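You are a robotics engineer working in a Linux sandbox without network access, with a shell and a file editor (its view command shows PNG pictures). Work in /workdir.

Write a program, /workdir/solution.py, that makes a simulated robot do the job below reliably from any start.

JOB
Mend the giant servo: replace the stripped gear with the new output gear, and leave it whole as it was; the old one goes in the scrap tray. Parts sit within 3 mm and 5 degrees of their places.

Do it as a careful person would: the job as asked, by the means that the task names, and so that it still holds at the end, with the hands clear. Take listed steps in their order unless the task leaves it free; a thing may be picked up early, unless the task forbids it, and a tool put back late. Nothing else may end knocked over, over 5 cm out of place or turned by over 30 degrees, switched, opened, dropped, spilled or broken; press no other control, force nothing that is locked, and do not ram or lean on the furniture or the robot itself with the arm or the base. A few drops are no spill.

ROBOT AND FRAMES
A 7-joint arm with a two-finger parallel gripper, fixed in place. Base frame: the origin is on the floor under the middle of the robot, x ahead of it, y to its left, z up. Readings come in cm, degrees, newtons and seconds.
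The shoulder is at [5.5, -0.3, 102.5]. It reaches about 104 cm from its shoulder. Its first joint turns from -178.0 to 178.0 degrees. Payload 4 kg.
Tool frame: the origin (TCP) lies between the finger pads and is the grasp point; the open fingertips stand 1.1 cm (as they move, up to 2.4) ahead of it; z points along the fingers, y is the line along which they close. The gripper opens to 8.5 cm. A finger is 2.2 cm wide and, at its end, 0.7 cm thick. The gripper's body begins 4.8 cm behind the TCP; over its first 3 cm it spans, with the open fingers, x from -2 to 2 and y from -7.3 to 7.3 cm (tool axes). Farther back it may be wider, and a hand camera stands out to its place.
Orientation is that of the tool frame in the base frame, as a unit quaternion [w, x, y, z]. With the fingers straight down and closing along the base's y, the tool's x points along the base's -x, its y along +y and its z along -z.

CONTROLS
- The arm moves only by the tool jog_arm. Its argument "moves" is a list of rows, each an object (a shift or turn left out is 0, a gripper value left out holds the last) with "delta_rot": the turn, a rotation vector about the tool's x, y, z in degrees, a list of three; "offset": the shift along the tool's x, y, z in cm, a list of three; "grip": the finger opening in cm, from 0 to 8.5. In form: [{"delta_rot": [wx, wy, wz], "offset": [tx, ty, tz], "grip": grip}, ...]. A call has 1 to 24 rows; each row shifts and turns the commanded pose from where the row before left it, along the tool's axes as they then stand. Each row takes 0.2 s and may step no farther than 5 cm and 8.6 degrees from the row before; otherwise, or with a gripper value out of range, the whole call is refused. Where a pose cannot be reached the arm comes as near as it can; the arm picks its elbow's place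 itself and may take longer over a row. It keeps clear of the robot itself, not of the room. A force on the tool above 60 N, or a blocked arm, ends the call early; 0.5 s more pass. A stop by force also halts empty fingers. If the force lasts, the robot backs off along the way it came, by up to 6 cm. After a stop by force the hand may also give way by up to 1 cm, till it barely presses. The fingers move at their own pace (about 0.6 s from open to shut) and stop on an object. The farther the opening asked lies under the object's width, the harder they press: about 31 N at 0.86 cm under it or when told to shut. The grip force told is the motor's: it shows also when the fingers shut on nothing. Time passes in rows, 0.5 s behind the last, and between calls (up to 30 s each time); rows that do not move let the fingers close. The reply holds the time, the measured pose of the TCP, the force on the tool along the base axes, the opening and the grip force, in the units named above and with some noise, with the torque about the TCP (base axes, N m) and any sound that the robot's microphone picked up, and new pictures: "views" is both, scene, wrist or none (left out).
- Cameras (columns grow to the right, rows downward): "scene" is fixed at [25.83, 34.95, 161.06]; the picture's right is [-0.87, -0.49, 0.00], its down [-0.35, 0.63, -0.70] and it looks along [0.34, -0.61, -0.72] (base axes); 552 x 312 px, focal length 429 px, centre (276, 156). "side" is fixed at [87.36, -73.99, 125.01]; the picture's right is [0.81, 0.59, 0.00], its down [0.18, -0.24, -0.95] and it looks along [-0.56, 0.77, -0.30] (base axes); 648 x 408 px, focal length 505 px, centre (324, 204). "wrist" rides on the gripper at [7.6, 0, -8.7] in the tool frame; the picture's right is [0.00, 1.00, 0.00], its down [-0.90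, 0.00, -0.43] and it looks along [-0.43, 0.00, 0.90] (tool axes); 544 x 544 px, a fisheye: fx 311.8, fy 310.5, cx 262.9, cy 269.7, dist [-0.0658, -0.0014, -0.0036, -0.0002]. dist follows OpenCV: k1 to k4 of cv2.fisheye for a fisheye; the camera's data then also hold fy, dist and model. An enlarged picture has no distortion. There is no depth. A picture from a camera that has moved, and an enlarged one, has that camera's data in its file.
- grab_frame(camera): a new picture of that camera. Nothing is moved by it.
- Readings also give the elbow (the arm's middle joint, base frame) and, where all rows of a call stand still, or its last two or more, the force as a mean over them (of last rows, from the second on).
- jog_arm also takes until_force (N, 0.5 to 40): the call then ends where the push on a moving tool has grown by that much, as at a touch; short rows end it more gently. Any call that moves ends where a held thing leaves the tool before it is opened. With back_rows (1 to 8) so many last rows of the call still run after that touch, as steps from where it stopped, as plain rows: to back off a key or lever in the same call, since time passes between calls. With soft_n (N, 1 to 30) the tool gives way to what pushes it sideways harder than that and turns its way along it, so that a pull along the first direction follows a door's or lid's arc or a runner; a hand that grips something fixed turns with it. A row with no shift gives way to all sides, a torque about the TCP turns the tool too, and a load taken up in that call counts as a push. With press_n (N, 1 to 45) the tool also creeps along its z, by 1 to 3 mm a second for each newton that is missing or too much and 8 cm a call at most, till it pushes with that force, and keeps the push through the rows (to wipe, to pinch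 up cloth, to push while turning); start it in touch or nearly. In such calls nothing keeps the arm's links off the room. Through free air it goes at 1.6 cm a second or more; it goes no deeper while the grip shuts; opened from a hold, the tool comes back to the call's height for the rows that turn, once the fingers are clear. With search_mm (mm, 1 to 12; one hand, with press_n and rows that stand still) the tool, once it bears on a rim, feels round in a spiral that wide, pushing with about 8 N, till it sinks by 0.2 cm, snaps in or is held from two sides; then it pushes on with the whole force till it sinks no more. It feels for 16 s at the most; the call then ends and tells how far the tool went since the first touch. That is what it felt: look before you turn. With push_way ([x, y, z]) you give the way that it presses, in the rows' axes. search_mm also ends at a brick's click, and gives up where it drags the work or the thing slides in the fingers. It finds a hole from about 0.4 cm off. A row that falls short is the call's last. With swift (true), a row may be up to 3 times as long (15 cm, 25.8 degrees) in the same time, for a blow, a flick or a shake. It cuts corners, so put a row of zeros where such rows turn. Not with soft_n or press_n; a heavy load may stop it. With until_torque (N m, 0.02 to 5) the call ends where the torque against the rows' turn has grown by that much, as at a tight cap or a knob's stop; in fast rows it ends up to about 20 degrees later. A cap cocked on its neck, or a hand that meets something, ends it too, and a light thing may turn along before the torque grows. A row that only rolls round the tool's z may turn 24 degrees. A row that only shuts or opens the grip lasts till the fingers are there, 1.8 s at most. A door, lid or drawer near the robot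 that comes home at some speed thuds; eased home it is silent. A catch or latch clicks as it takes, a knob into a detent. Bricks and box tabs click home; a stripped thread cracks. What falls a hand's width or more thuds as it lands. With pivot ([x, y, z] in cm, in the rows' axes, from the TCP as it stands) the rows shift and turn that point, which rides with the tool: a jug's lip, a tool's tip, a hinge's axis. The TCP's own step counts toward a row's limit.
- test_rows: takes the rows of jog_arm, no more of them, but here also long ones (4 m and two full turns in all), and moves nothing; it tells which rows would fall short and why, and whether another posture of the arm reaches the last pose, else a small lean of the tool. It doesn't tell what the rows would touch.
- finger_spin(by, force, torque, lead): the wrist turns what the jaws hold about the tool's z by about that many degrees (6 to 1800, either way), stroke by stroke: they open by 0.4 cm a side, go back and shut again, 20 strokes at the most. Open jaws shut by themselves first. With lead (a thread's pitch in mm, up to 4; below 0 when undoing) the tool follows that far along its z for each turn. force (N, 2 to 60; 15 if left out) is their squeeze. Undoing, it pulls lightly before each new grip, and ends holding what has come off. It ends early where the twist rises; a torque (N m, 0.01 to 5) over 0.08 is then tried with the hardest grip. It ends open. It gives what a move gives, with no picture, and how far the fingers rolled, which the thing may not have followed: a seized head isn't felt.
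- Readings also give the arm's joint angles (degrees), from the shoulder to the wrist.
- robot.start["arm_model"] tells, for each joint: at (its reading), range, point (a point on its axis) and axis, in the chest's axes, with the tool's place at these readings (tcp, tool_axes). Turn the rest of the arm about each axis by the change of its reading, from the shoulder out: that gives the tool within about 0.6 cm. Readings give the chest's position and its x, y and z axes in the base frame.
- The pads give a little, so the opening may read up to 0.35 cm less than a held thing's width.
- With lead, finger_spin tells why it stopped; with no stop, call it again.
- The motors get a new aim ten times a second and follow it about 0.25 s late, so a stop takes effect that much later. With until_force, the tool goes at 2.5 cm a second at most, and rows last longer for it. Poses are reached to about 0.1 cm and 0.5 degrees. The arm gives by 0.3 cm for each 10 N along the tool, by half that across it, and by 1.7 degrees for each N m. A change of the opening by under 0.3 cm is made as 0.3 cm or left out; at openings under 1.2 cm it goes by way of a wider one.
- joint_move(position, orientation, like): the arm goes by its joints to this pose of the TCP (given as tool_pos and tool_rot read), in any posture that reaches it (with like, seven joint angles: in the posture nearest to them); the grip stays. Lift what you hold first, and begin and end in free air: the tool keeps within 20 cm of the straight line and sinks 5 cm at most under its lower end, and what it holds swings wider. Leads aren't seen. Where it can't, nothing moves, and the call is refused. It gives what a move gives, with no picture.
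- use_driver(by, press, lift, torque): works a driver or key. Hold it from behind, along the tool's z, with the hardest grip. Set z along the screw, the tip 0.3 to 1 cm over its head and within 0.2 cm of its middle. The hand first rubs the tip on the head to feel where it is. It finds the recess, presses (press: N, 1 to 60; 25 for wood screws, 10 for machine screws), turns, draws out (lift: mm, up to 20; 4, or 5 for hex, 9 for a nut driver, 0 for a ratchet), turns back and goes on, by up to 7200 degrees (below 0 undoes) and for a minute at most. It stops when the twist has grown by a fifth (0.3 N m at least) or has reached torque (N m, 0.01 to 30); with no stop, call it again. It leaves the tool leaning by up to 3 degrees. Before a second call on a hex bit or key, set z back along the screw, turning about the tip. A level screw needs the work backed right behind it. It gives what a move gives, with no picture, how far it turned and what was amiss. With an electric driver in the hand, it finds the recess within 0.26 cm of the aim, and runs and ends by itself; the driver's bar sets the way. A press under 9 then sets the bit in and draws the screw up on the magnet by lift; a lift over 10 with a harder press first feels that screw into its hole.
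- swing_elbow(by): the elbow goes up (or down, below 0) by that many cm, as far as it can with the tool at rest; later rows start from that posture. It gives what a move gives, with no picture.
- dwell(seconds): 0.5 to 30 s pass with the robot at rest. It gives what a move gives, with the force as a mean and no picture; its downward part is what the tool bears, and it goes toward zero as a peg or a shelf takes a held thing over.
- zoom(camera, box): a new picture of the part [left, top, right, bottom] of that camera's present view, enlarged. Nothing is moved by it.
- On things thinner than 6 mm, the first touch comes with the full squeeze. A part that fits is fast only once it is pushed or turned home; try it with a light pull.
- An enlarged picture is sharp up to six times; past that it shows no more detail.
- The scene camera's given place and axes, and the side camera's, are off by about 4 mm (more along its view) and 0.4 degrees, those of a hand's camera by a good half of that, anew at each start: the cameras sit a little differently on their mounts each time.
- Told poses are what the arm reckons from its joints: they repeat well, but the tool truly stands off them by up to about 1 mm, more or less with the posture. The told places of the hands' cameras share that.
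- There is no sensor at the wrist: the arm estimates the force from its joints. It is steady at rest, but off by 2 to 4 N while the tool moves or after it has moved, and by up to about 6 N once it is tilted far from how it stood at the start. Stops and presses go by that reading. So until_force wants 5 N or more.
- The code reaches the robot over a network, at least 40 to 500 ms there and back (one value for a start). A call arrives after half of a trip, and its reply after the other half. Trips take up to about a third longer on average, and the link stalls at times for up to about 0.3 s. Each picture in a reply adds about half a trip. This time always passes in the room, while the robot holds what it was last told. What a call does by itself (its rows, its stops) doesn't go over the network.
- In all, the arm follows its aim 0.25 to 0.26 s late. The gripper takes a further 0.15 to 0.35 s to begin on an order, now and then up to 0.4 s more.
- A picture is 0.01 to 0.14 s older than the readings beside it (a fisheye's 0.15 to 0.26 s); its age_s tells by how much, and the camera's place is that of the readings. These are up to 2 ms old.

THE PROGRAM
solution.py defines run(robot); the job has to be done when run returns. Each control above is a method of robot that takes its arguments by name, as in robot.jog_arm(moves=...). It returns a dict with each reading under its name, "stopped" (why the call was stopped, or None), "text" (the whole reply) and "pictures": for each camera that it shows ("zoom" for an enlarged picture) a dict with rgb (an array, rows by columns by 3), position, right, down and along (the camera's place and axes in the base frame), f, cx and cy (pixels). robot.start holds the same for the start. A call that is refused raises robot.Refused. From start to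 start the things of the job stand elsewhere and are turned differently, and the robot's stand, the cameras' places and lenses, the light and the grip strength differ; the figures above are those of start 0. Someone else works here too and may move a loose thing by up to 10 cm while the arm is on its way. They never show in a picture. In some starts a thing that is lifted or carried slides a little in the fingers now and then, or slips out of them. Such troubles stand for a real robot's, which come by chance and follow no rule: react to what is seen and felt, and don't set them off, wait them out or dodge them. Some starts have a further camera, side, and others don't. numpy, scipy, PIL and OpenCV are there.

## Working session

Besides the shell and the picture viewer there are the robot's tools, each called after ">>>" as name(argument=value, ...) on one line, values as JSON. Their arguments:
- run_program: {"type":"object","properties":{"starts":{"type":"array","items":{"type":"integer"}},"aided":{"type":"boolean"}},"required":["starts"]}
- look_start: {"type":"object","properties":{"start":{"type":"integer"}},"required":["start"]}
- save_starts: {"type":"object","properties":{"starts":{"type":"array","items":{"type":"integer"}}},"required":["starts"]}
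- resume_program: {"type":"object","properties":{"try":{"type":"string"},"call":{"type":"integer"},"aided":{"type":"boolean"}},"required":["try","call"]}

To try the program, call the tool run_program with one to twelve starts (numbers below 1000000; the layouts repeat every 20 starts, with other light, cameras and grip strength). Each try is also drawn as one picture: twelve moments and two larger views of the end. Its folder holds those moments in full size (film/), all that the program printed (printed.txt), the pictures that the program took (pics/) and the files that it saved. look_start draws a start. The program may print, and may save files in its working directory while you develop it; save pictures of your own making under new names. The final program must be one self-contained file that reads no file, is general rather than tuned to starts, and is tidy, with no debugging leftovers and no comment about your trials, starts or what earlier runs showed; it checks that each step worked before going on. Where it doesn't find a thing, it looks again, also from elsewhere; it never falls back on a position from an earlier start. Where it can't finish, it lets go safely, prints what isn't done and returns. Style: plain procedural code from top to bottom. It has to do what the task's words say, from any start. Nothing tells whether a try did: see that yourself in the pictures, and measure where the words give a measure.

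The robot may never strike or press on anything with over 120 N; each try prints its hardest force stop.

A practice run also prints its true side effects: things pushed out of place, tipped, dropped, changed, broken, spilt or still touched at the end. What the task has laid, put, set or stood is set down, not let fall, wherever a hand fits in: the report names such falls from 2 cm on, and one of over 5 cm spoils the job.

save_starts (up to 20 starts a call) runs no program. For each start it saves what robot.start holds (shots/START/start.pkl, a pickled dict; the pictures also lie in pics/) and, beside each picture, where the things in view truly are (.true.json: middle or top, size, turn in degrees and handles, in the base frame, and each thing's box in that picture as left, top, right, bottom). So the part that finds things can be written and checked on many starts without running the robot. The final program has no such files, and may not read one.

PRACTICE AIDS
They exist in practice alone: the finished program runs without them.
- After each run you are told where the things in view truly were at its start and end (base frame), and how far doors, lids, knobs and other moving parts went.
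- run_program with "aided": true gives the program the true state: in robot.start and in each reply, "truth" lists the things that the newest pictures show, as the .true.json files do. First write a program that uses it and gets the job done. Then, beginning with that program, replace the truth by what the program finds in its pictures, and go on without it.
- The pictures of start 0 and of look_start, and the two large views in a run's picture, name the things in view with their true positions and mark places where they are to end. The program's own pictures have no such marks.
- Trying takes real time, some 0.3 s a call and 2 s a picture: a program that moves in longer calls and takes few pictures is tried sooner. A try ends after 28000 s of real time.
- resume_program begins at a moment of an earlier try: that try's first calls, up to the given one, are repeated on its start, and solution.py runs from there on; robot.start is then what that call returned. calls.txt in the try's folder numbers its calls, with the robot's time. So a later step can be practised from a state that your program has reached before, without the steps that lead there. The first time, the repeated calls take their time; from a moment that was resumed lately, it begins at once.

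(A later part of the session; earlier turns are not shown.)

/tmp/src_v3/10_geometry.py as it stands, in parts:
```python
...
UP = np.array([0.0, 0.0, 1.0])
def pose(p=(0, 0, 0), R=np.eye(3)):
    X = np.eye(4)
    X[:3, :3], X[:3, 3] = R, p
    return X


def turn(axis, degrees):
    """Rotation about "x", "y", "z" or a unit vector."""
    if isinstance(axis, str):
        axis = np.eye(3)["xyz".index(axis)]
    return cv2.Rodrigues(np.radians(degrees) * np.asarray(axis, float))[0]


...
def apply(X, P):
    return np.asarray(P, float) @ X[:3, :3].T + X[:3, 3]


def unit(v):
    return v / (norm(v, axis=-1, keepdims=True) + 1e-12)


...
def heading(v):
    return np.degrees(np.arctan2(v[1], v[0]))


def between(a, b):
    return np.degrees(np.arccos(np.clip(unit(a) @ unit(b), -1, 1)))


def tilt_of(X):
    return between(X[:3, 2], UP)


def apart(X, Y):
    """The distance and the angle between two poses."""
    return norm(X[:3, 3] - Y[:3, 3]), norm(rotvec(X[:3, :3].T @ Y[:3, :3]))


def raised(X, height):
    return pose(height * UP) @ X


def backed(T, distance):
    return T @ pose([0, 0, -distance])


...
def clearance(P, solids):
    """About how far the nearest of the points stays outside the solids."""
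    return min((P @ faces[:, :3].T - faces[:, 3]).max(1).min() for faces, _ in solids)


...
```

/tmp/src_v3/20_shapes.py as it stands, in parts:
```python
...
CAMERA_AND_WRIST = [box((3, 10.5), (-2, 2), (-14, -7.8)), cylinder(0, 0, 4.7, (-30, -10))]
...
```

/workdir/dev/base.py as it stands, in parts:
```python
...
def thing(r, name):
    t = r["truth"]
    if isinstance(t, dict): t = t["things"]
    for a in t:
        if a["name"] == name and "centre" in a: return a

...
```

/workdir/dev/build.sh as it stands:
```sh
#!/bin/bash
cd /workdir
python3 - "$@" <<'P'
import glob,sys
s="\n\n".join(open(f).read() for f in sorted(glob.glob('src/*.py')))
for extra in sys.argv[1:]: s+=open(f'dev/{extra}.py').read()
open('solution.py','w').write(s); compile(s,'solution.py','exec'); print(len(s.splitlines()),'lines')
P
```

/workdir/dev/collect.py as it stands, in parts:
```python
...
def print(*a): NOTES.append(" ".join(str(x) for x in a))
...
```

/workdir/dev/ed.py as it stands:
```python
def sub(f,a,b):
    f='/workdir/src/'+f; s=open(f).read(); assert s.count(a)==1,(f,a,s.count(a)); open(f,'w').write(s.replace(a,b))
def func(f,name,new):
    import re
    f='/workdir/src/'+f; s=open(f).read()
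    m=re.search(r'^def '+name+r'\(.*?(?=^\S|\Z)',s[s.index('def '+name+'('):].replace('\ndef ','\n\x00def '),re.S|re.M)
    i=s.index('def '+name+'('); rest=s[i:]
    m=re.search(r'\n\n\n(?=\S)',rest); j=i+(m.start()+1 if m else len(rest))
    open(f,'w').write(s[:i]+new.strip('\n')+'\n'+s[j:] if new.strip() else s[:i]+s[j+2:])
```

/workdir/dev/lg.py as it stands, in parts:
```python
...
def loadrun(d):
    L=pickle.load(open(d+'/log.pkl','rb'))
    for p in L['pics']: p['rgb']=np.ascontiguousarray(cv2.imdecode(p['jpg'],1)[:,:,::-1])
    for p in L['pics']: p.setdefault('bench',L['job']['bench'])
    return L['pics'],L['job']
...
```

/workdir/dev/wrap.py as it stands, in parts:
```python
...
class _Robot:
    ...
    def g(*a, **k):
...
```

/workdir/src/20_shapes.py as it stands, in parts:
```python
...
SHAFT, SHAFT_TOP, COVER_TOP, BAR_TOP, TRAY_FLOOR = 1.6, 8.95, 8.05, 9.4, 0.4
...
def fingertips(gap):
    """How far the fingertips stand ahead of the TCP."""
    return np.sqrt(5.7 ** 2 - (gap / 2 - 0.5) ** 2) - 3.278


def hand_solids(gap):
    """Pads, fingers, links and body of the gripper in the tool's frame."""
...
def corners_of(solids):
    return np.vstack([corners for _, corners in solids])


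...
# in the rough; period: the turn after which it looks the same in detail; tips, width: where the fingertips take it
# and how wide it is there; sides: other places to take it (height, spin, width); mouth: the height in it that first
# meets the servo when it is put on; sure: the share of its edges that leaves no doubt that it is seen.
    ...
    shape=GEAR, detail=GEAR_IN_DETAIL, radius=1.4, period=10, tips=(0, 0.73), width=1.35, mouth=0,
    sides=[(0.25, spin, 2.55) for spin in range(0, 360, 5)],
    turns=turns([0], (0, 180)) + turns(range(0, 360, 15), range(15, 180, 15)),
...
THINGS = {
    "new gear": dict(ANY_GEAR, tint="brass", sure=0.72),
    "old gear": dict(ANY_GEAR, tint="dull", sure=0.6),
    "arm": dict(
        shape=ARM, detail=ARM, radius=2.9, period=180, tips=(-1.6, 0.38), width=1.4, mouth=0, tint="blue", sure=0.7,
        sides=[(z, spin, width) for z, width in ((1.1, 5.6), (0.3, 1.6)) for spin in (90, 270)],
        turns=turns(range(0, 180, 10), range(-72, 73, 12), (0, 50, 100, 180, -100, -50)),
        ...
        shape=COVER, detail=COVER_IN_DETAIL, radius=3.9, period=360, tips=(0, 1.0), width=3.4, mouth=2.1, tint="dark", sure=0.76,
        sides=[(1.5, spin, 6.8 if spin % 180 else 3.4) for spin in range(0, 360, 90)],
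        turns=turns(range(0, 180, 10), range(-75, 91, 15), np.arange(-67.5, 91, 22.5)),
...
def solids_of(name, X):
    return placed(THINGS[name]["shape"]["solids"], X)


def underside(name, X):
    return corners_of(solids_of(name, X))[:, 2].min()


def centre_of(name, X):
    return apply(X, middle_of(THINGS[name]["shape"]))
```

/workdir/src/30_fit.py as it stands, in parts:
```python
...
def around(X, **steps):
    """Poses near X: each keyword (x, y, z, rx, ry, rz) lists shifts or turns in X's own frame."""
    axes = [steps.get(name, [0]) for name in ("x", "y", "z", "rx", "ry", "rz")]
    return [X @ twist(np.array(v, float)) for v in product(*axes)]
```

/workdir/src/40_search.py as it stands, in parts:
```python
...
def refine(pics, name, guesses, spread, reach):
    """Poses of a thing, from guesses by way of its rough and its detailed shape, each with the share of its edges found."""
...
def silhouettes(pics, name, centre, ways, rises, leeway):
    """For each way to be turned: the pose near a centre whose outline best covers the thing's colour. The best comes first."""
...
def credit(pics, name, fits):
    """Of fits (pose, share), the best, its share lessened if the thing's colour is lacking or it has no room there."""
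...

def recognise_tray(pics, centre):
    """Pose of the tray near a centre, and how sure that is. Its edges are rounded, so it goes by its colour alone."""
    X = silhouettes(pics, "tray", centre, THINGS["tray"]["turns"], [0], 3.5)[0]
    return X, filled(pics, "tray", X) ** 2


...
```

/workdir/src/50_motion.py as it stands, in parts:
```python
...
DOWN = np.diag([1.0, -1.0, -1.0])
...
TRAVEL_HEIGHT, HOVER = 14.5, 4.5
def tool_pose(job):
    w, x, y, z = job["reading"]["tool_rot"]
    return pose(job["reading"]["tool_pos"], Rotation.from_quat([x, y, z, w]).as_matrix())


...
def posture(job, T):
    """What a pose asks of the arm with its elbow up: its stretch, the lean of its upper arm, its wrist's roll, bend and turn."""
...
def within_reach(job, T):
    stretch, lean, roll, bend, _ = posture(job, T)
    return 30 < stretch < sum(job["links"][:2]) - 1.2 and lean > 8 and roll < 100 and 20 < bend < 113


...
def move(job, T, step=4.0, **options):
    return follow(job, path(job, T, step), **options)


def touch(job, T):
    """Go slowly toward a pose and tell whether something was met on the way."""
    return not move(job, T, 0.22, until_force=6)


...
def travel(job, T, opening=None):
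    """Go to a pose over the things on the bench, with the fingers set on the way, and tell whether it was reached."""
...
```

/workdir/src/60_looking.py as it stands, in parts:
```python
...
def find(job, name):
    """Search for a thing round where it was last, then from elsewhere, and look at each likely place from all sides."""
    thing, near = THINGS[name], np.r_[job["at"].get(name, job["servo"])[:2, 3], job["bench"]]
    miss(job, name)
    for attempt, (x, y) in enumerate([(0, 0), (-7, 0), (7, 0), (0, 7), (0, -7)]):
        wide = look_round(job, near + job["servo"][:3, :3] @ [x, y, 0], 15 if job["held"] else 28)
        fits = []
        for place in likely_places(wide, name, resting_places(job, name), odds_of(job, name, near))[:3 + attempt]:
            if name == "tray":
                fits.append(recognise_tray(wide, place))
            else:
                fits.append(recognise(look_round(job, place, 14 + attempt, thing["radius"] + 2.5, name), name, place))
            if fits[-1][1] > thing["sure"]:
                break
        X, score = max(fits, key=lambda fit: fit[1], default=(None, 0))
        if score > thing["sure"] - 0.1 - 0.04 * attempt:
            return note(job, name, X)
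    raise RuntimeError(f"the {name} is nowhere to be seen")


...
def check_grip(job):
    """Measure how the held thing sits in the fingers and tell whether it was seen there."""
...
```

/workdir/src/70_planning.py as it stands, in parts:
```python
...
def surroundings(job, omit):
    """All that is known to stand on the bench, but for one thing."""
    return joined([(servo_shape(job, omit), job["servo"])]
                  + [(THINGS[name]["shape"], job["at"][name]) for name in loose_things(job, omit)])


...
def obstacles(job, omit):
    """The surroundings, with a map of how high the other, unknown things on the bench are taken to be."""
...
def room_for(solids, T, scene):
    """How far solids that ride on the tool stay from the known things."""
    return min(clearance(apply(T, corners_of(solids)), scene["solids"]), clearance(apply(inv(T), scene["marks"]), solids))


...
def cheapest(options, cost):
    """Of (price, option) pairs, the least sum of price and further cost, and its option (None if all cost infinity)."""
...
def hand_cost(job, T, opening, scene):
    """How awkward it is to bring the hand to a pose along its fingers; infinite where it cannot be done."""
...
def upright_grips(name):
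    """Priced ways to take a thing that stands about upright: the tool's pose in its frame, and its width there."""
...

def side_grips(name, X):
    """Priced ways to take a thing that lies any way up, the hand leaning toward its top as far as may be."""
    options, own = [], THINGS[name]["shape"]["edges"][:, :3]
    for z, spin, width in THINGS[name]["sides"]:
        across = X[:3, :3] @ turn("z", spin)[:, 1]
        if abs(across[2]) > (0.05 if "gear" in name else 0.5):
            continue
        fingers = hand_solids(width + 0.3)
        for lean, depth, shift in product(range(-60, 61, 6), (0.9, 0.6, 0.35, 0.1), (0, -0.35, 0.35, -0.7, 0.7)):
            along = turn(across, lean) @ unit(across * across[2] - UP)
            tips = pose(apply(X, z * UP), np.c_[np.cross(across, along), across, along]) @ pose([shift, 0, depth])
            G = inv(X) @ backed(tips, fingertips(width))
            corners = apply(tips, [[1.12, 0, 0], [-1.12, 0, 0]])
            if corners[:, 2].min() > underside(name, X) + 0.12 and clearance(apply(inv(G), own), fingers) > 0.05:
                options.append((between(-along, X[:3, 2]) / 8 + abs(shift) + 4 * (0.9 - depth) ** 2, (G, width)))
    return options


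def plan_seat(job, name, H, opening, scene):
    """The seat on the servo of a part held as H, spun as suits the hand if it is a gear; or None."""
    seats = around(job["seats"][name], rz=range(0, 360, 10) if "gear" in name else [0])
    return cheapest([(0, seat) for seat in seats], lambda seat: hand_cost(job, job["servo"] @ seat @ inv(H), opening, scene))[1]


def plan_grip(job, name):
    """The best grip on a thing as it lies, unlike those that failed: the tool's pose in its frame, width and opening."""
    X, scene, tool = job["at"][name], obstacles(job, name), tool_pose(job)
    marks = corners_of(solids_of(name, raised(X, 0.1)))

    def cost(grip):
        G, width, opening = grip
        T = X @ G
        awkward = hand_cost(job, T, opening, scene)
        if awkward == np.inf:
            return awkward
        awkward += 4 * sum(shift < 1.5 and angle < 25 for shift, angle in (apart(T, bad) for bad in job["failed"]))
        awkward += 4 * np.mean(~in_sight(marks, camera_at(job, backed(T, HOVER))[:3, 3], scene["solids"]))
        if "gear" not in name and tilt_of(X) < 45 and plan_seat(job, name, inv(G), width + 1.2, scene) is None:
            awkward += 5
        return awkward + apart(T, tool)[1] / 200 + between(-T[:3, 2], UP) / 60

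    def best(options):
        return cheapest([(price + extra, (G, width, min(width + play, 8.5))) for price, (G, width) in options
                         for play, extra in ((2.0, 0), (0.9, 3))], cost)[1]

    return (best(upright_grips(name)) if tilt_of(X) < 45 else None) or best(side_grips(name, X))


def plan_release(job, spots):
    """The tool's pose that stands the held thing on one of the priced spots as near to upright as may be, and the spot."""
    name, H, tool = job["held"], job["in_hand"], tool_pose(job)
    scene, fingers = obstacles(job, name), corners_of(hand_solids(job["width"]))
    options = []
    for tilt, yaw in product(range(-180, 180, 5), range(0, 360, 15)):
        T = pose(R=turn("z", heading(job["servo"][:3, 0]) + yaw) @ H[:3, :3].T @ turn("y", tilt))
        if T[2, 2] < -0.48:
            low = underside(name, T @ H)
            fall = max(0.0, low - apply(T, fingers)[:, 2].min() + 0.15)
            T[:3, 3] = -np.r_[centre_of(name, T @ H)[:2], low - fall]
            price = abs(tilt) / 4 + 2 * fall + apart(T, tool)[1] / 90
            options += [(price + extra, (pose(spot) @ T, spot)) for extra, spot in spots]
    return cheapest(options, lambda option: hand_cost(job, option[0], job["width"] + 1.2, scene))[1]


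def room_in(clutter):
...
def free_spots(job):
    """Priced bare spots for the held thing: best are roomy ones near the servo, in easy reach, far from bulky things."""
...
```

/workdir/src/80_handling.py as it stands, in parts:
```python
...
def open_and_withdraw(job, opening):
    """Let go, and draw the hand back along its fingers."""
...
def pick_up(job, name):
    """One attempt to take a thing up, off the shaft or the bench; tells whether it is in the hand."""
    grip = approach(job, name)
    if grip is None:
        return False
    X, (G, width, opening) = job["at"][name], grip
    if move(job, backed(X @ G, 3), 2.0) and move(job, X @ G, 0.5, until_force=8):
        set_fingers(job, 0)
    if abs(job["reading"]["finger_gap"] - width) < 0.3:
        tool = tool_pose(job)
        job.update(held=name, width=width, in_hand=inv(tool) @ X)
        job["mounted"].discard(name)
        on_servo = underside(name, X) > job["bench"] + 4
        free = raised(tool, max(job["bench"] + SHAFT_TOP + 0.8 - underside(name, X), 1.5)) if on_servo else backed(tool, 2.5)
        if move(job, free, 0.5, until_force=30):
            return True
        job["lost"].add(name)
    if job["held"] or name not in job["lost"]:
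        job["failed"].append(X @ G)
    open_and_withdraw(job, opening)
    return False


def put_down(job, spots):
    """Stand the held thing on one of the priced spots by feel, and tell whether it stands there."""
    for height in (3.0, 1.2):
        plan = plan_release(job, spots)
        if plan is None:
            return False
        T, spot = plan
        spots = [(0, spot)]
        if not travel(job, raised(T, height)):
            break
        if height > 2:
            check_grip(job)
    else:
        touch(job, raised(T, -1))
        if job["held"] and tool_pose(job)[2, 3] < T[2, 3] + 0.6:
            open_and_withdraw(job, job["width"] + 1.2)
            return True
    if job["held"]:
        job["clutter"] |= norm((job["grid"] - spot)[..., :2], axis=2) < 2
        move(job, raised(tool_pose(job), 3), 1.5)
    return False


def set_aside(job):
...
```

```bash
cd /workdir && cat > dev/e1.py <<'E'
from ed import *
func('40_search.py','recognise','''
def diverse(name, poses, count):
    """The first few of the poses that are turned unlike each other."""
    chosen = []
    for X in poses:
        if len(chosen) < count and all(between(X[:3, 2], Y[:3, 2]) > 25
                                       or ("gear" not in name and abs(X[:3, 0] @ Y[:3, 0]) < 0.93) for Y in chosen):
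            chosen.append(X)
    return chosen


def recognise(pics, name, near):
    """Pose of a part that lies any way up near a point, from pictures of several sides; and how sure that is."""
    ways, radius = THINGS[name]["turns"], THINGS[name]["radius"]
    centre = centre_of(name, silhouettes(pics, name, near, ways[::len(ways) // 40 + 1], np.arange(-2.5, 2.6, 0.5), 2.5)[0])
    guesses = [X for point in ([centre, near] if norm((centre - near)[:2]) > radius / 4 else [centre])
               for X in diverse(name, silhouettes(pics, name, point, ways, np.arange(-1.2, 1.3, 0.4), radius / 3), 8)]
    nudges = [-5, 0, 5]
    guesses = [silhouettes(pics, name, centre_of(name, X),
                           [turn("z", yaw) @ Y[:3, :3] for yaw in nudges for Y in around(X, rx=tips, ry=tips)],
                           [-0.25, 0, 0.25], radius / 4)[0] for X in guesses for tips in ([0], nudges)]
    return credit(pics, name, refine(pics, name, guesses, [0.4, 0.4, 0.4, 6, 6, 6], 0.1 + radius / 16))
''')
sub('60_looking.py','''if fits[-1][1] > thing["sure"]:''','''if fits[-1][1] > thing["sure"] - 0.1 * (name != "tray"):''')
sub('60_looking.py','''if score > thing["sure"] - 0.1 - 0.04 * attempt:''','''if score > thing["sure"] - 0.18 - 0.04 * attempt:''')
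sub('20_shapes.py','''sides: other places to take it (height, spin, width);''','''sides: other ways to take it (point, closing line, width);''')
sub('20_shapes.py','''    sides=[(0.25, spin, 2.55) for spin in range(0, 360, 5)],''','''    sides=[(0.25 * UP, turn("z", spin)[0], 2.55) for spin in range(0, 180, 10)] + [(0.7 * UP, UP, 1.4)],''')
sub('20_shapes.py','''        sides=[(z, spin, width) for z, width in ((1.1, 5.6), (0.3, 1.6)) for spin in (90, 270)],''','''        sides=[((0, 0, 1.1), (1, 0, 0), 5.6), ((0, 0, 0.3), (1, 0, 0), 1.6), ((0, 0, 0.4), (0, 1, 0), 1.6), (0.65 * UP, UP, 1.3)]
        + [((x, 0, 1.1), across, width) for x in (-2.1, 2.1) for across, width in (((0, 1, 0), 1.4), (UP, 0.4))],''')
sub('20_shapes.py','''        sides=[(1.5, spin, 6.8 if spin % 180 else 3.4) for spin in range(0, 360, 90)],''','''        sides=[(1.5 * UP, (1, 0, 0), 6.8)]
        + [((x, 0, 1.5), across, width) for x in (0, -2, 2) for across, width in (((0, 1, 0), 3.4), (UP, 3.05))],''')
func('70_planning.py','side_grips','''
def side_grips(name, X):
    """Priced ways to take a thing that lies any way up. Best are those that let the hand stand it upright afterwards."""
    options, own, floor = [], THINGS[name]["shape"]["edges"][:, :3], underside(name, X)
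    top = UP if name == "old gear" else X[:3, 2]
    for (point, direction, width), sign in product(THINGS[name]["sides"], (1, -1)):
        across = sign * X[:3, :3] @ direction
        if abs(across[2]) > 0.6:
            continue
        fingers = hand_solids(width + 0.3)
        price = 8 * abs(across[2]) + 12 * abs(direction[2]) + norm(point[:2])
        for lean, depth, shift in product(range(-60, 61, 6), (0.9, 0.6, 0.35, 0.1, -0.3), (0, -0.35, 0.35, -0.7, 0.7)):
            along = turn(across, lean) @ unit(across * across[2] - UP)
            tips = pose(apply(X, point), np.c_[np.cross(across, along), across, along]) @ pose([shift, 0, depth])
            G = inv(X) @ backed(tips, fingertips(width))
            if ((depth > 0 or direction[2]) and apply(X @ G, corners_of(fingers))[:, 2].min() > floor + 0.12
                    and clearance(apply(inv(G), own), fingers) > 0.05):
                options.append((price + between(-along, top) / 8 + abs(shift) + 4 * (0.9 - depth) ** 2, (G, width)))
    return options
''')
func('70_planning.py','plan_release','''
def plan_release(job, spots):
    """The tool's pose that stands the held thing on one of the priced spots as near to upright as may be, and the spot."""
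    name, H, tool = job["held"], job["in_hand"], tool_pose(job)
    scene, fingers = obstacles(job, name), corners_of(hand_solids(job["width"]))
    upright, options = H[:3, :3].T if abs(H[1, 2]) < 0.4 else DOWN, []
    for lean, yaw in product(range(-180, 180, 5), range(0, 360, 15)):
        T = pose(R=turn("z", heading(job["servo"][:3, 0]) + yaw) @ upright @ turn("y", lean))
        if T[2, 2] < -0.48:
            low, tilt = underside(name, T @ H), tilt_of(T @ H)
            fall = max(0.0, low - apply(T, fingers)[:, 2].min() + 0.15)
            T[:3, 3] = -np.r_[centre_of(name, T @ H)[:2], low - fall]
            price = min(tilt, 25 if name == "old gear" else 180) / 4 + between(-T[:3, 2], UP) / 30 + 2 * fall
            options += [(price + apart(T, tool)[1] / 90 + extra, (pose(spot) @ T, spot)) for extra, spot in spots]
    return cheapest(options, lambda option: hand_cost(job, option[0], job["width"] + 1.2, scene))[1]
''')
E
python3 dev/e1.py
cat > dev/t5.py <<'E'
from lg import *
import random
def fakejob(d):
    P,job=loadrun(d); T=P[5]['tool']; q=Rotation.from_matrix(T[:3,:3]).as_quat()
    job['reading']={'tool_pos':T[:3,3],'tool_rot':[q[3],*q[:3]],'joint angles':[0]*7,'finger_gap':8.5}; job['failed']=[]; job['held']=None
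    return job
def show(job,name):
    t=time.time(); g=plan_grip(job,name); X=job['at'][name]
    s=f"{name} S{np.round(apply(inv(job['servo']),centre_of(name,X)),1)} tilt {tilt_of(X):.0f} "
    if g is None: return s+f"NONE {time.time()-t:.0f}s"
    T=X@g[0]; j=dict(job,held=name,in_hand=inv(g[0]),width=g[1])
    r=plan_release(j,free_spots(j) if name!='old gear' else [(0, apply(job["at"]["tray"], TRAY_FLOOR * UP))])
    return s+f"w{g[1]} o{g[2]:.1f} lean {between(-T[:3,2],UP):.0f} roll {np.degrees(np.arcsin(T[2,1])):.0f} "+("NO RELEASE" if r is None else f"-> tilt {tilt_of(r[0]@inv(g[0])):.0f} lean {between(-r[0][:3,2],UP):.0f} fall {underside(name,r[0]@inv(g[0]))-r[1][2]:.1f}")+f" {time.time()-t:.0f}s"
if __name__=='__main__':
    for d in ('runs/015_start44','runs/015_start45'):
        job=fakejob(d); job['lost']=set(); print(show(job,'old gear')); print(show(job,'cover'))
E
python3 dev/t5.py;  python3 dev/t2.py 015_start43 | cut -c1-90
```

```text
old gear S[5.7 1.9 1.5] tilt 121 NONE 10s
cover S[-17.4  -9.    1.4] tilt 180 w3.4 o5.4 lean 24 roll -0 -> tilt 95 lean 61 fall 0.0 8s
old gear S[ 7.8 -1.3  1. ] tilt 118 w1.4 o2.3 lean 29 roll 28 -> tilt 90 lean 0 fall 0.0 15s
cover S[-26.3   1.1   1.5] tilt 0 w3.4 o5.4 lean 0 roll 0 -> tilt 0 lean 0 fall 0.0 1s
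015_start43 21 arm 0.68 fill 0.80 [-0.01  0.01 -0.03] 179 180 up 165 20s single [(0.63, 0.
015_start43 30 cover 0.74 fill 0.89 [-0.06  0.09  0.01] 90 90 up 67 30s single [(0.86, 0.0
015_start43 42 cover 0.77 fill 0.88 [-0.06  0.09 -0.05] 90 90 up 67 29s single [(0.73, 0.0
015_start43 57 cover 0.74 fill 0.89 [-0.09  0.06  0.01] 90 90 up 67 31s single [(0.75, 0.0
015_start43 75 cover 0.82 fill 0.89 [-0.03  0.1  -0.14] 90 90 up 67 21s single [(0.72, 0.2
```

```bash
cd /workdir && cat > dev/t6.py <<'E'
from t5 import *
from collections import Counter
job=fakejob('runs/015_start44'); job['lost']=set(); name='old gear'; X=job['at'][name]
print(inv(job['servo'])@X, underside(name,X)-job['bench'])
scene=obstacles(job,name); C=Counter(); best={}
for price,(G,w) in side_grips(name,X):
    T=X@G; op=w+0.9
    hand = hand_solids(op) + CAMERA_AND_WRIST
    if abs(posture(job,T)[-1])>160: r='wrist'
    elif not all(within_reach(job, Y) for Y in (T, backed(T, HOVER), raised(T, 3))): r='reach'
    else:
        room=min(room_for(hand, Y, scene) for Y in (T, backed(T, 2))); r='room'
        if room>best.get(w,(-9,))[0]: best[w]=(room,np.round(inv(job['servo'])@T,2),[round(room_for([h],T,scene),2) for h in hand])
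    C[w,r]+=1
print(C); print(best)
E
python3 dev/t6.py
```

```text
[[ 9.94273561e-01  1.14627718e-03  1.06858651e-01  5.59038878e+00]
 [-9.04158293e-02 -5.24006912e-01  8.46901254e-01  1.27025171e+00]
 [ 5.69654555e-02 -8.51713239e-01 -5.20902577e-01  1.90937997e+00]
 [ 0.00000000e+00  0.00000000e+00  0.00000000e+00  1.00000000e+00]] 0.5672528689351424
Counter({(2.55, 'wrist'): 655, (2.55, 'room'): 401, (2.55, 'reach'): 376, (1.4, 'reach'): 26})
{2.55: (np.float64(0.04338763119130551), array([[ 0.37,  0.86, -0.35,  6.67],
       [ 0.93, -0.34,  0.14,  1.82],
       [ 0.  , -0.38, -0.93,  3.88],
       [ 0.  ,  0.  ,  0.  ,  1.  ]]), [np.float64(2.92), np.float64(0.04), np.float64(0.36), np.float64(1.23), np.float64(1.75), np.float64(1.52), np.float64(0.62), np.float64(0.14), np.float64(1.36), np.float64(2.06), np.float64(2.8), np.float64(6.25), np.float64(5.45)])}
```

```bash
cd /workdir && cat > dev/t7.py <<'E'
from t5 import *
seed=int(sys.argv[1]); rnd=random.Random(seed)
jobs=[fakejob(d) for d in ('runs/015_start43','runs/015_start44','runs/015_start45','runs/015_start46')]
def rest(job,name,tilt,axis):
    while True:
        R=turn('z',rnd.uniform(0,360))@turn(axis,tilt)
        p=[rnd.uniform(-9,9.5),rnd.uniform(-7,7),0]; X=job['servo']@pose(p,R)
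        X=raised(X,job['bench']-underside(name,X)+0.01)
        sc=surroundings(job,name); own=np.vstack([THINGS[name]['shape']['edges'][:,:3],corners_of(THINGS[name]['shape']['solids'])])
        for z in (0,0.55):
            Y=raised(X,z)
            if clearance(apply(Y,own),sc['solids'])>0 and clearance(sc['edges'][:,:3],solids_of(name,Y))>-0.3:
                c=apply(inv(job['servo']),centre_of(name,Y)); on=abs(c[0])<6.2 and -7.6<c[1]<4
                if on==(z>0): return Y
                break
for name,tilt,axis,n in eval(sys.argv[2]):
    for i in range(n):
        job=dict(rnd.choice(jobs)); job['at']={k:v for k,v in job['at'].items() if k in('tray',)}; job['lost']=set(); job['mounted']=set()
        job['at'][name]=rest(job,name,tilt,axis)
        print(f"x{job['servo'][0,3]:.0f}",axis,show(job,name),flush=True)
E
(python3 dev/t7.py 1 "[('new gear',119,'y',14),('new gear',180,'y',5),('new gear',0,'y',5)]" > /tmp/a.txt &  python3 dev/t7.py 2 "[('cover',90,'x',6),('cover',90,'y',4),('cover',180,'x',4),('cover',0,'x',4),('arm',180,'x',6),('arm',100,'x',4)]" > /tmp/b.txt; wait); cat /tmp/a.txt /tmp/b.txt
```

```text
x64 y new gear S[ 5.3 -6.4  1.6] tilt 119 w2.55 o4.5 lean 60 roll 0 -> tilt 25 lean 34 fall 1.0 6s
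x54 y new gear S[-7.1 -7.2  1. ] tilt 119 w2.55 o4.5 lean 18 roll 0 -> tilt 65 lean 36 fall 0.2 7s
x64 y new gear S[ 4.5 -6.7  1.6] tilt 119 w2.55 o4.5 lean 24 roll -0 -> tilt 35 lean 60 fall 1.1 6s
x64 y new gear S[5.8 1.9 1.6] tilt 119 NONE 9s
x54 y new gear S[-7.9 -7.   1. ] tilt 119 w2.55 o4.5 lean 48 roll 0 -> tilt 35 lean 36 fall 1.0 7s
x54 y new gear S[-1.4 -4.2  1.6] tilt 119 w1.4 o2.3 lean 29 roll -29 -> tilt 90 lean 0 fall 0.0 18s
x64 y new gear S[4.8 5.8 1. ] tilt 119 w2.55 o4.5 lean 24 roll 0 -> tilt 60 lean 35 fall 0.3 5s
x54 y new gear S[7.4 6.2 1. ] tilt 119 w2.55 o4.5 lean 48 roll 0 -> tilt 35 lean 36 fall 1.0 7s
x54 y new gear S[ 8.2 -1.7  1. ] tilt 119 w1.4 o2.3 lean 37 roll 29 -> tilt 90 lean 0 fall -0.0 11s
x64 y new gear S[1.7 5.9 1. ] tilt 119 w2.55 o4.5 lean 6 roll -0 -> tilt 55 lean 58 fall 0.2 5s
x64 y new gear S[-8.9 -3.9  1. ] tilt 119 w2.55 o4.5 lean 49 roll 9 -> tilt 35 lean 36 fall 0.8 5s
x64 y new gear S[-7.6  3.   1. ] tilt 119 w2.55 o4.5 lean 18 roll -0 -> tilt 40 lean 61 fall 1.2 5s
x64 y new gear S[-4.7  5.9  1. ] tilt 119 w2.55 o4.5 lean 6 roll -0 -> tilt 55 lean 58 fall 0.7 8s
x64 y new gear S[7.5 2.7 1. ] tilt 119 NONE 11s
x54 y new gear S[6.9 6.4 0.7] tilt 180 w2.55 o4.5 lean 36 roll -0 -> tilt 85 lean 59 fall 0.4 18s
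x64 y new gear S[7.1 1.  0.7] tilt 180 w2.55 o4.5 lean 54 roll 0 -> tilt 90 lean 36 fall 0.7 20s
x64 y new gear S[-9.   0.6  0.7] tilt 180 w2.55 o4.5 lean 36 roll 0 -> tilt 85 lean 59 fall 0.9 20s
x49 y new gear S[-8.5 -3.8  0.7] tilt 180 w2.55 o4.5 lean 60 roll -0 -> tilt 85 lean 35 fall 0.2 15s
x64 y new gear S[-5.7 -5.7  1.3] tilt 180 w2.55 o4.5 lean 60 roll -0 -> tilt 85 lean 35 fall 0.4 24s
x49 y new gear S[ 8.5 -6.   0.7] tilt 0 w1.35 o3.4 lean 0 roll 0 -> tilt 0 lean 0 fall 0.0 1s
x54 y new gear S[ 5.  -3.1  1.3] tilt 0 w1.35 o3.4 lean 0 roll 0 -> tilt 0 lean 0 fall 0.0 1s
x49 y new gear S[-6.   0.4  1.3] tilt 0 w1.35 o3.4 lean 0 roll 0 -> tilt 0 lean 0 fall 0.0 1s
x64 y new gear S[ 0.2 -5.4  1.3] tilt 0 w1.35 o3.4 lean 0 roll 0 -> tilt 0 lean 0 fall 0.0 1s
x49 y new gear S[-1.2 -4.4  1.3] tilt 0 w1.35 o3.4 lean 0 roll 0 -> tilt 0 lean 0 fall 0.0 1s
x54 x cover S[-1.5 -5.9  2.3] tilt 90 w6.8 o8.5 lean 48 roll 0 -> tilt 10 lean 32 fall 0.0 5s
x49 x cover S[-3.5 -6.5  2.3] tilt 90 w3.05 o5.0 lean 0 roll 0 -> tilt 90 lean 0 fall -0.0 10s
x64 x cover S[5.5 3.3 2.3] tilt 90 w6.8 o8.5 lean 18 roll -0 -> tilt 35 lean 37 fall 0.0 6s
x49 x cover S[ 4.2 -6.4  2.3] tilt 90 w6.8 o8.5 lean 12 roll 0 -> tilt 40 lean 38 fall 0.0 5s
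x49 x cover S[ 9.4 -8.   1.7] tilt 90 w6.8 o8.5 lean 18 roll 0 -> tilt 40 lean 32 fall 0.0 5s
x54 x cover S[-0.8 -6.8  2.3] tilt 90 w3.05 o5.0 lean 0 roll -0 -> tilt 90 lean 0 fall -0.0 9s
x54 y cover S[-7.3  5.4  3.4] tilt 90 w3.4 o5.4 lean 54 roll 0 -> tilt 5 lean 31 fall 0.0 7s
x54 y cover S[-4.  -6.9  4. ] tilt 90 w3.4 o5.4 lean 18 roll 0 -> tilt 30 lean 42 fall 0.0 4s
x64 y cover S[ 4.9 -3.8  4. ] tilt 90 w3.4 o5.4 lean 54 roll -0 -> tilt 0 lean 36 fall 0.0 6s
x64 y cover S[7.7 6.  3.4] tilt 90 w3.4 o5.4 lean 24 roll 0 -> tilt 5 lean 61 fall 0.0 7s
x64 x cover S[-5.6 -5.7  2.1] tilt 180 w6.8 o8.5 lean 18 roll -0 -> tilt 125 lean 37 fall 0.0 7s
x64 x cover S[-5.4  1.   2.1] tilt 180 w6.8 o8.5 lean 60 roll -0 -> tilt 85 lean 35 fall 0.0 4s
x64 x cover S[-4.3 -5.3  2.1] tilt 180 w6.8 o8.5 lean 42 roll 0 -> tilt 105 lean 33 fall 0.0 4s
x49 x cover S[-0.2  6.4  1.5] tilt 180 w6.8 o8.5 lean 24 roll 0 -> tilt 95 lean 61 fall -0.0 6s
x64 x cover S[ 6.1 -5.7  2.1] tilt 0 w3.4 o5.4 lean 11 roll 0 -> tilt 0 lean 11 fall 0.0 1s
x49 x cover S[ 6.  -6.5  2.1] tilt 0 w3.4 o5.4 lean 0 roll 0 -> tilt 0 lean 0 fall 0.0 1s
x49 x cover S[-5.8 -3.   2.1] tilt 0 w6.8 o8.5 lean 0 roll 0 -> tilt 0 lean 0 fall 0.0 3s
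x64 x cover S[ 5.9 -5.1  2.1] tilt 0 w3.4 o5.4 lean 0 roll 0 -> tilt 0 lean 0 fall 0.0 1s
x64 x arm S[ 0.5 -4.6  1.2] tilt 180 w1.6 o3.6 lean 24 roll 0 -> tilt 120 lean 36 fall 0.0 5s
x64 x arm S[1.9 5.9 0.7] tilt 180 w1.6 o3.6 lean 12 roll 0 -> tilt 135 lean 33 fall 0.2 5s
x49 x arm S[8.4 7.  0.7] tilt 180 w1.6 o3.6 lean 30 roll 0 -> tilt 90 lean 60 fall 1.1 5s
x49 x arm S[-6.  -1.7  1.2] tilt 180 w1.6 o3.6 lean 54 roll 0 -> tilt 85 lean 41 fall 0.0 4s
x64 x arm S[-6.1 -3.   1.2] tilt 180 w1.6 o3.6 lean 36 roll 0 -> tilt 85 lean 59 fall 0.8 4s
x64 x arm S[ 8.7 -5.4  0.7] tilt 180 w1.6 o3.6 lean 36 roll -0 -> tilt 85 lean 59 fall 0.8 4s
x64 x arm S[-5.5 -2.4  1.4] tilt 100 w5.6 o7.6 lean 60 roll -0 -> tilt 5 lean 35 fall 0.5 3s
x49 x arm S[8.2 6.1 0.8] tilt 100 w1.6 o3.6 lean 18 roll -0 -> tilt 25 lean 57 fall 1.4 4s
x64 x arm S[-5.  -3.8  1.4] tilt 100 w5.6 o7.6 lean 18 roll -0 -> tilt 45 lean 37 fall 0.0 3s
x64 x arm S[-4.2 -4.9  1.4] tilt 100 w1.3 o3.3 lean 10 roll -10 -> tilt 90 lean 0 fall 0.0 6s
```

```bash
cd /workdir && cat > dev/e1.py <<'E'
from ed import *
sub('20_shapes.py','''        + [((x, 0, 1.1), across, width) for x in (-2.1, 2.1) for across, width in (((0, 1, 0), 1.4), (UP, 0.4))],''','''        + [((x, 0, 1.1), (0, 1, 0), 1.4) for x in (-2.1, 2.1)],''')
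sub('70_planning.py','''def plan_seat(''','''def loose_grips(name, X):
    """Priced ways to pinch a thing in a tight spot from above, regardless of its faces; it will turn as the fingers shut."""
    own, options = apply(X, THINGS[name]["shape"]["edges"][:, :3]), []
    for yaw, shift, rise in product(range(0, 360, 10), (0, -0.4, 0.4), (0.15, 0.7)):
        tips = pose([*centre_of(name, X)[:2], underside(name, X) + rise], turn("z", yaw) @ DOWN) @ pose([shift, 0, 0])
        x, y, _ = apply(inv(tips), own).T
        low, high = y[abs(x) < 1.3].min(), y[abs(x) < 1.3].max()
        if high - low < 7.5:
            G = inv(X) @ tips @ pose([0, (low + high) / 2, -fingertips(1)])
            options.append((high - low + 2 * abs(shift) + 3 * rise, (G, high - low)))
    return options


def plan_seat(''')
sub('70_planning.py','''    return (best(upright_grips(name)) if tilt_of(X) < 45 else None) or best(side_grips(name, X))''','''    return (best(upright_grips(name)) if tilt_of(X) < 45 else None) or best(side_grips(name, X)) or best(loose_grips(name, X))''')
sub('80_handling.py','''    if abs(job["reading"]["finger_gap"] - width) < 0.3:
        tool = tool_pose(job)
        job.update(held=name, width=width, in_hand=inv(tool) @ X)''','''    tool, gap = tool_pose(job), job["reading"]["finger_gap"]
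    if (width - 0.3 if tilt_of(X) < 45 else 0.25) < gap < width + 0.3:
        job.update(held=name, width=min(width, gap + 0.3), in_hand=inv(tool) @ X)''')
func('80_handling.py','put_down','''
def put_down(job, spots):
    """Stand the held thing on one of the priced spots by feel, and tell whether it stands there."""
    for height in (3.0, 1.5):
        plan = plan_release(job, spots)
        if plan is None:
            return False
        T, spot = plan
        spots = [(0, spot)]
        if not travel(job, raised(T, height)):
            break
        if height > 2:
            margin = 0.6 if check_grip(job) else 1.3
    else:
        touch(job, raised(T, -1))
        if job["held"] and tool_pose(job)[2, 3] < T[2, 3] + margin:
            open_and_withdraw(job, job["width"] + 1.2)
            return True
    if job["held"]:
        job["clutter"] |= norm((job["grid"] - spot)[..., :2], axis=2) < 2
        move(job, raised(tool_pose(job), 3), 1.5)
    return False
''')
E
python3 dev/e1.py; sed -i 's/p=\[rnd.uniform(-9,9.5),rnd.uniform(-7,7),0\]/p=[rnd.uniform(*XR),rnd.uniform(*YR),0]/; s/^seed=/XR,YR=eval(sys.argv[3]) if len(sys.argv)>3 else ((-9,9.5),(-7,7))\nseed=/' dev/t7.py
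(python3 dev/t7.py 1 "[('old gear',119,'y',20)]" "(3,10),(-3,5)" > /tmp/a.txt &  python3 dev/t7.py 2 "[('old gear',119,'y',16)]" "(-5,5),(-4.5,4.5)"  > /tmp/b.txt; wait); cat /tmp/a.txt /tmp/b.txt | cut -c1-110; python3 dev/t5.py
```

```text
x64 y old gear S[ 8.1 -2.8  1. ] tilt 119 w2.55 o4.5 lean 0 roll 0 -> tilt 120 lean 1 fall 0.0 5s
x54 y old gear S[5.5 2.2 1.6] tilt 119 w2.55 o4.5 lean 0 roll 0 -> tilt 120 lean 1 fall 0.0 5s
x64 y old gear S[ 7.8 -2.7  1. ] tilt 119 w2.55 o4.5 lean 11 roll 9 -> tilt 115 lean 2 fall -0.0 14s
x64 y old gear S[ 5.7 -2.5  1.6] tilt 119 w2.55 o3.4 lean 21 roll -17 -> tilt 110 lean 1 fall 0.0 15s
x54 y old gear S[ 5.9 -0.9  1.6] tilt 119 w2.55 o4.5 lean 0 roll 0 -> tilt 120 lean 1 fall 0.0 4s
x64 y old gear S[8.1 4.1 1. ] tilt 119 w2.55 o4.5 lean 0 roll 0 -> tilt 120 lean 1 fall 0.0 5s
x54 y old gear S[7.9 3.1 1. ] tilt 119 w2.55 o4.5 lean 11 roll -9 -> tilt 125 lean 0 fall 0.0 11s
x49 y old gear S[5.8 3.2 1.6] tilt 119 w2.55 o4.5 lean 0 roll -0 -> tilt 120 lean 1 fall 0.0 6s
x64 y old gear S[7.6 0.3 1. ] tilt 119 w2.55 o4.5 lean 0 roll 0 -> tilt 120 lean 1 fall 0.0 7s
x64 y old gear S[7.7 1.2 1. ] tilt 119 w2.3780572928613353 o4.4 lean 0 roll 0 -> tilt 119 lean 0 fall 0.0 18s
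x49 y old gear S[5.  0.6 1.6] tilt 119 w2.2463153294431777 o4.2 lean 0 roll 0 -> tilt 119 lean 0 fall 0.0 17s
x49 y old gear S[ 4.9 -0.2  1.6] tilt 119 w2.55 o4.5 lean 0 roll 0 -> tilt 120 lean 1 fall 0.0 6s
x49 y old gear S[ 4.8 -2.7  1.6] tilt 119 w2.55 o4.5 lean 11 roll -9 -> tilt 115 lean 2 fall 0.0 11s
x64 y old gear S[ 6.  -1.   1.6] tilt 119 w1.4 o2.3 lean 34 roll -29 -> tilt 90 lean 0 fall 0.0 12s
x64 y old gear S[5.6 0.1 1.6] tilt 119 w2.55 o4.5 lean 12 roll -0 -> tilt 105 lean 2 fall 0.0 10s
x64 y old gear S[4.7 3.5 1.6] tilt 119 w2.55 o4.5 lean 9 roll -9 -> tilt 120 lean 1 fall 0.0 11s
x64 y old gear S[ 5.9 -2.1  1.6] tilt 119 w2.374280692210739 o4.4 lean 0 roll -0 -> tilt 119 lean 0 fall 0.0 1
x64 y old gear S[6.  0.6 1.6] tilt 119 w2.55 o4.5 lean 0 roll 0 -> tilt 120 lean 1 fall 0.0 10s
x64 y old gear S[8.  2.5 1. ] tilt 119 w2.55 o4.5 lean 0 roll 0 -> tilt 120 lean 1 fall 0.0 7s
x64 y old gear S[7.6 0.8 1. ] tilt 119 w2.1844152689999987 o4.2 lean 0 roll 0 -> tilt 119 lean 0 fall 0.0 11s
x54 y old gear S[ 1.2 -3.7  1.6] tilt 119 w2.305535227152319 o4.3 lean 0 roll 0 -> tilt 119 lean 0 fall -0.0 1
x64 y old gear S[-3.8  3.4  1.6] tilt 119 w2.55 o4.5 lean 0 roll 0 -> tilt 120 lean 1 fall 0.0 5s
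x54 y old gear S[-3.2 -3.8  1.6] tilt 119 w2.55 o4.5 lean 15 roll 9 -> tilt 130 lean 1 fall 0.0 12s
x54 y old gear S[-4.9 -2.8  1.6] tilt 119 w2.55 o4.5 lean 11 roll 9 -> tilt 115 lean 2 fall 0.0 11s
x64 y old gear S[ 0.2 -5.1  1.6] tilt 119 w2.55 o4.5 lean 0 roll 0 -> tilt 120 lean 1 fall 0.0 5s
x54 y old gear S[-2.4  3.6  1.6] tilt 119 w2.55 o4.5 lean 0 roll 0 -> tilt 120 lean 1 fall 0.0 4s
x54 y old gear S[-1.2 -3.8  1.6] tilt 119 w2.3875204265782286 o4.4 lean 0 roll 0 -> tilt 119 lean 0 fall 0.0 1
x64 y old gear S[ 0.5 -4.3  1.6] tilt 119 w1.4 o2.3 lean 29 roll 29 -> tilt 90 lean 0 fall 0.0 16s
x49 y old gear S[-5.4  0.8  1.6] tilt 119 w2.55 o4.5 lean 0 roll -0 -> tilt 120 lean 1 fall 0.0 5s
x64 y old gear S[ 2.6 -4.5  1.6] tilt 119 w2.55 o3.4 lean 6 roll 0 -> tilt 110 lean 3 fall 0.0 12s
x64 y old gear S[-5.6 -4.3  1.6] tilt 119 w2.55 o4.5 lean 0 roll 0 -> tilt 120 lean 1 fall 0.0 7s
x64 y old gear S[-4.3  2.6  1.6] tilt 119 w2.203864208059258 o4.2 lean 0 roll -0 -> tilt 119 lean 0 fall -0.0 
x54 y old gear S[5.1 1.7 1.6] tilt 119 w1.4 o3.4 lean 30 roll -29 -> tilt 90 lean 0 fall 0.0 17s
x64 y old gear S[-5.3  1.1  1.6] tilt 119 w2.55 o4.5 lean 0 roll -0 -> tilt 120 lean 1 fall 0.0 5s
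x64 y old gear S[-0.5 -4.8  1.6] tilt 119 w2.55 o4.5 lean 9 roll -9 -> tilt 120 lean 1 fall 0.0 8s
x54 y old gear S[-2.6  4.   1.6] tilt 119 w2.3689159981299017 o4.4 lean 0 roll 0 -> tilt 119 lean 0 fall 0.0 1
old gear S[5.7 1.9 1.5] tilt 121 w2.384198801224649 o4.4 lean 0 roll 0 -> tilt 121 lean 0 fall 0.0 15s
cover S[-17.4  -9.    1.4] tilt 180 w3.4 o5.4 lean 24 roll -0 -> tilt 95 lean 61 fall 0.0 9s
old gear S[ 7.8 -1.3  1. ] tilt 118 w1.4 o2.3 lean 29 roll 28 -> tilt 90 lean 0 fall 0.0 14s
cover S[-26.3   1.1   1.5] tilt 0 w3.4 o5.4 lean 0 roll 0 -> tilt 0 lean 0 fall 0.0 1s
```

```bash
cd /workdir && dev/build.sh wrap drop
```

```text
1571 lines
```

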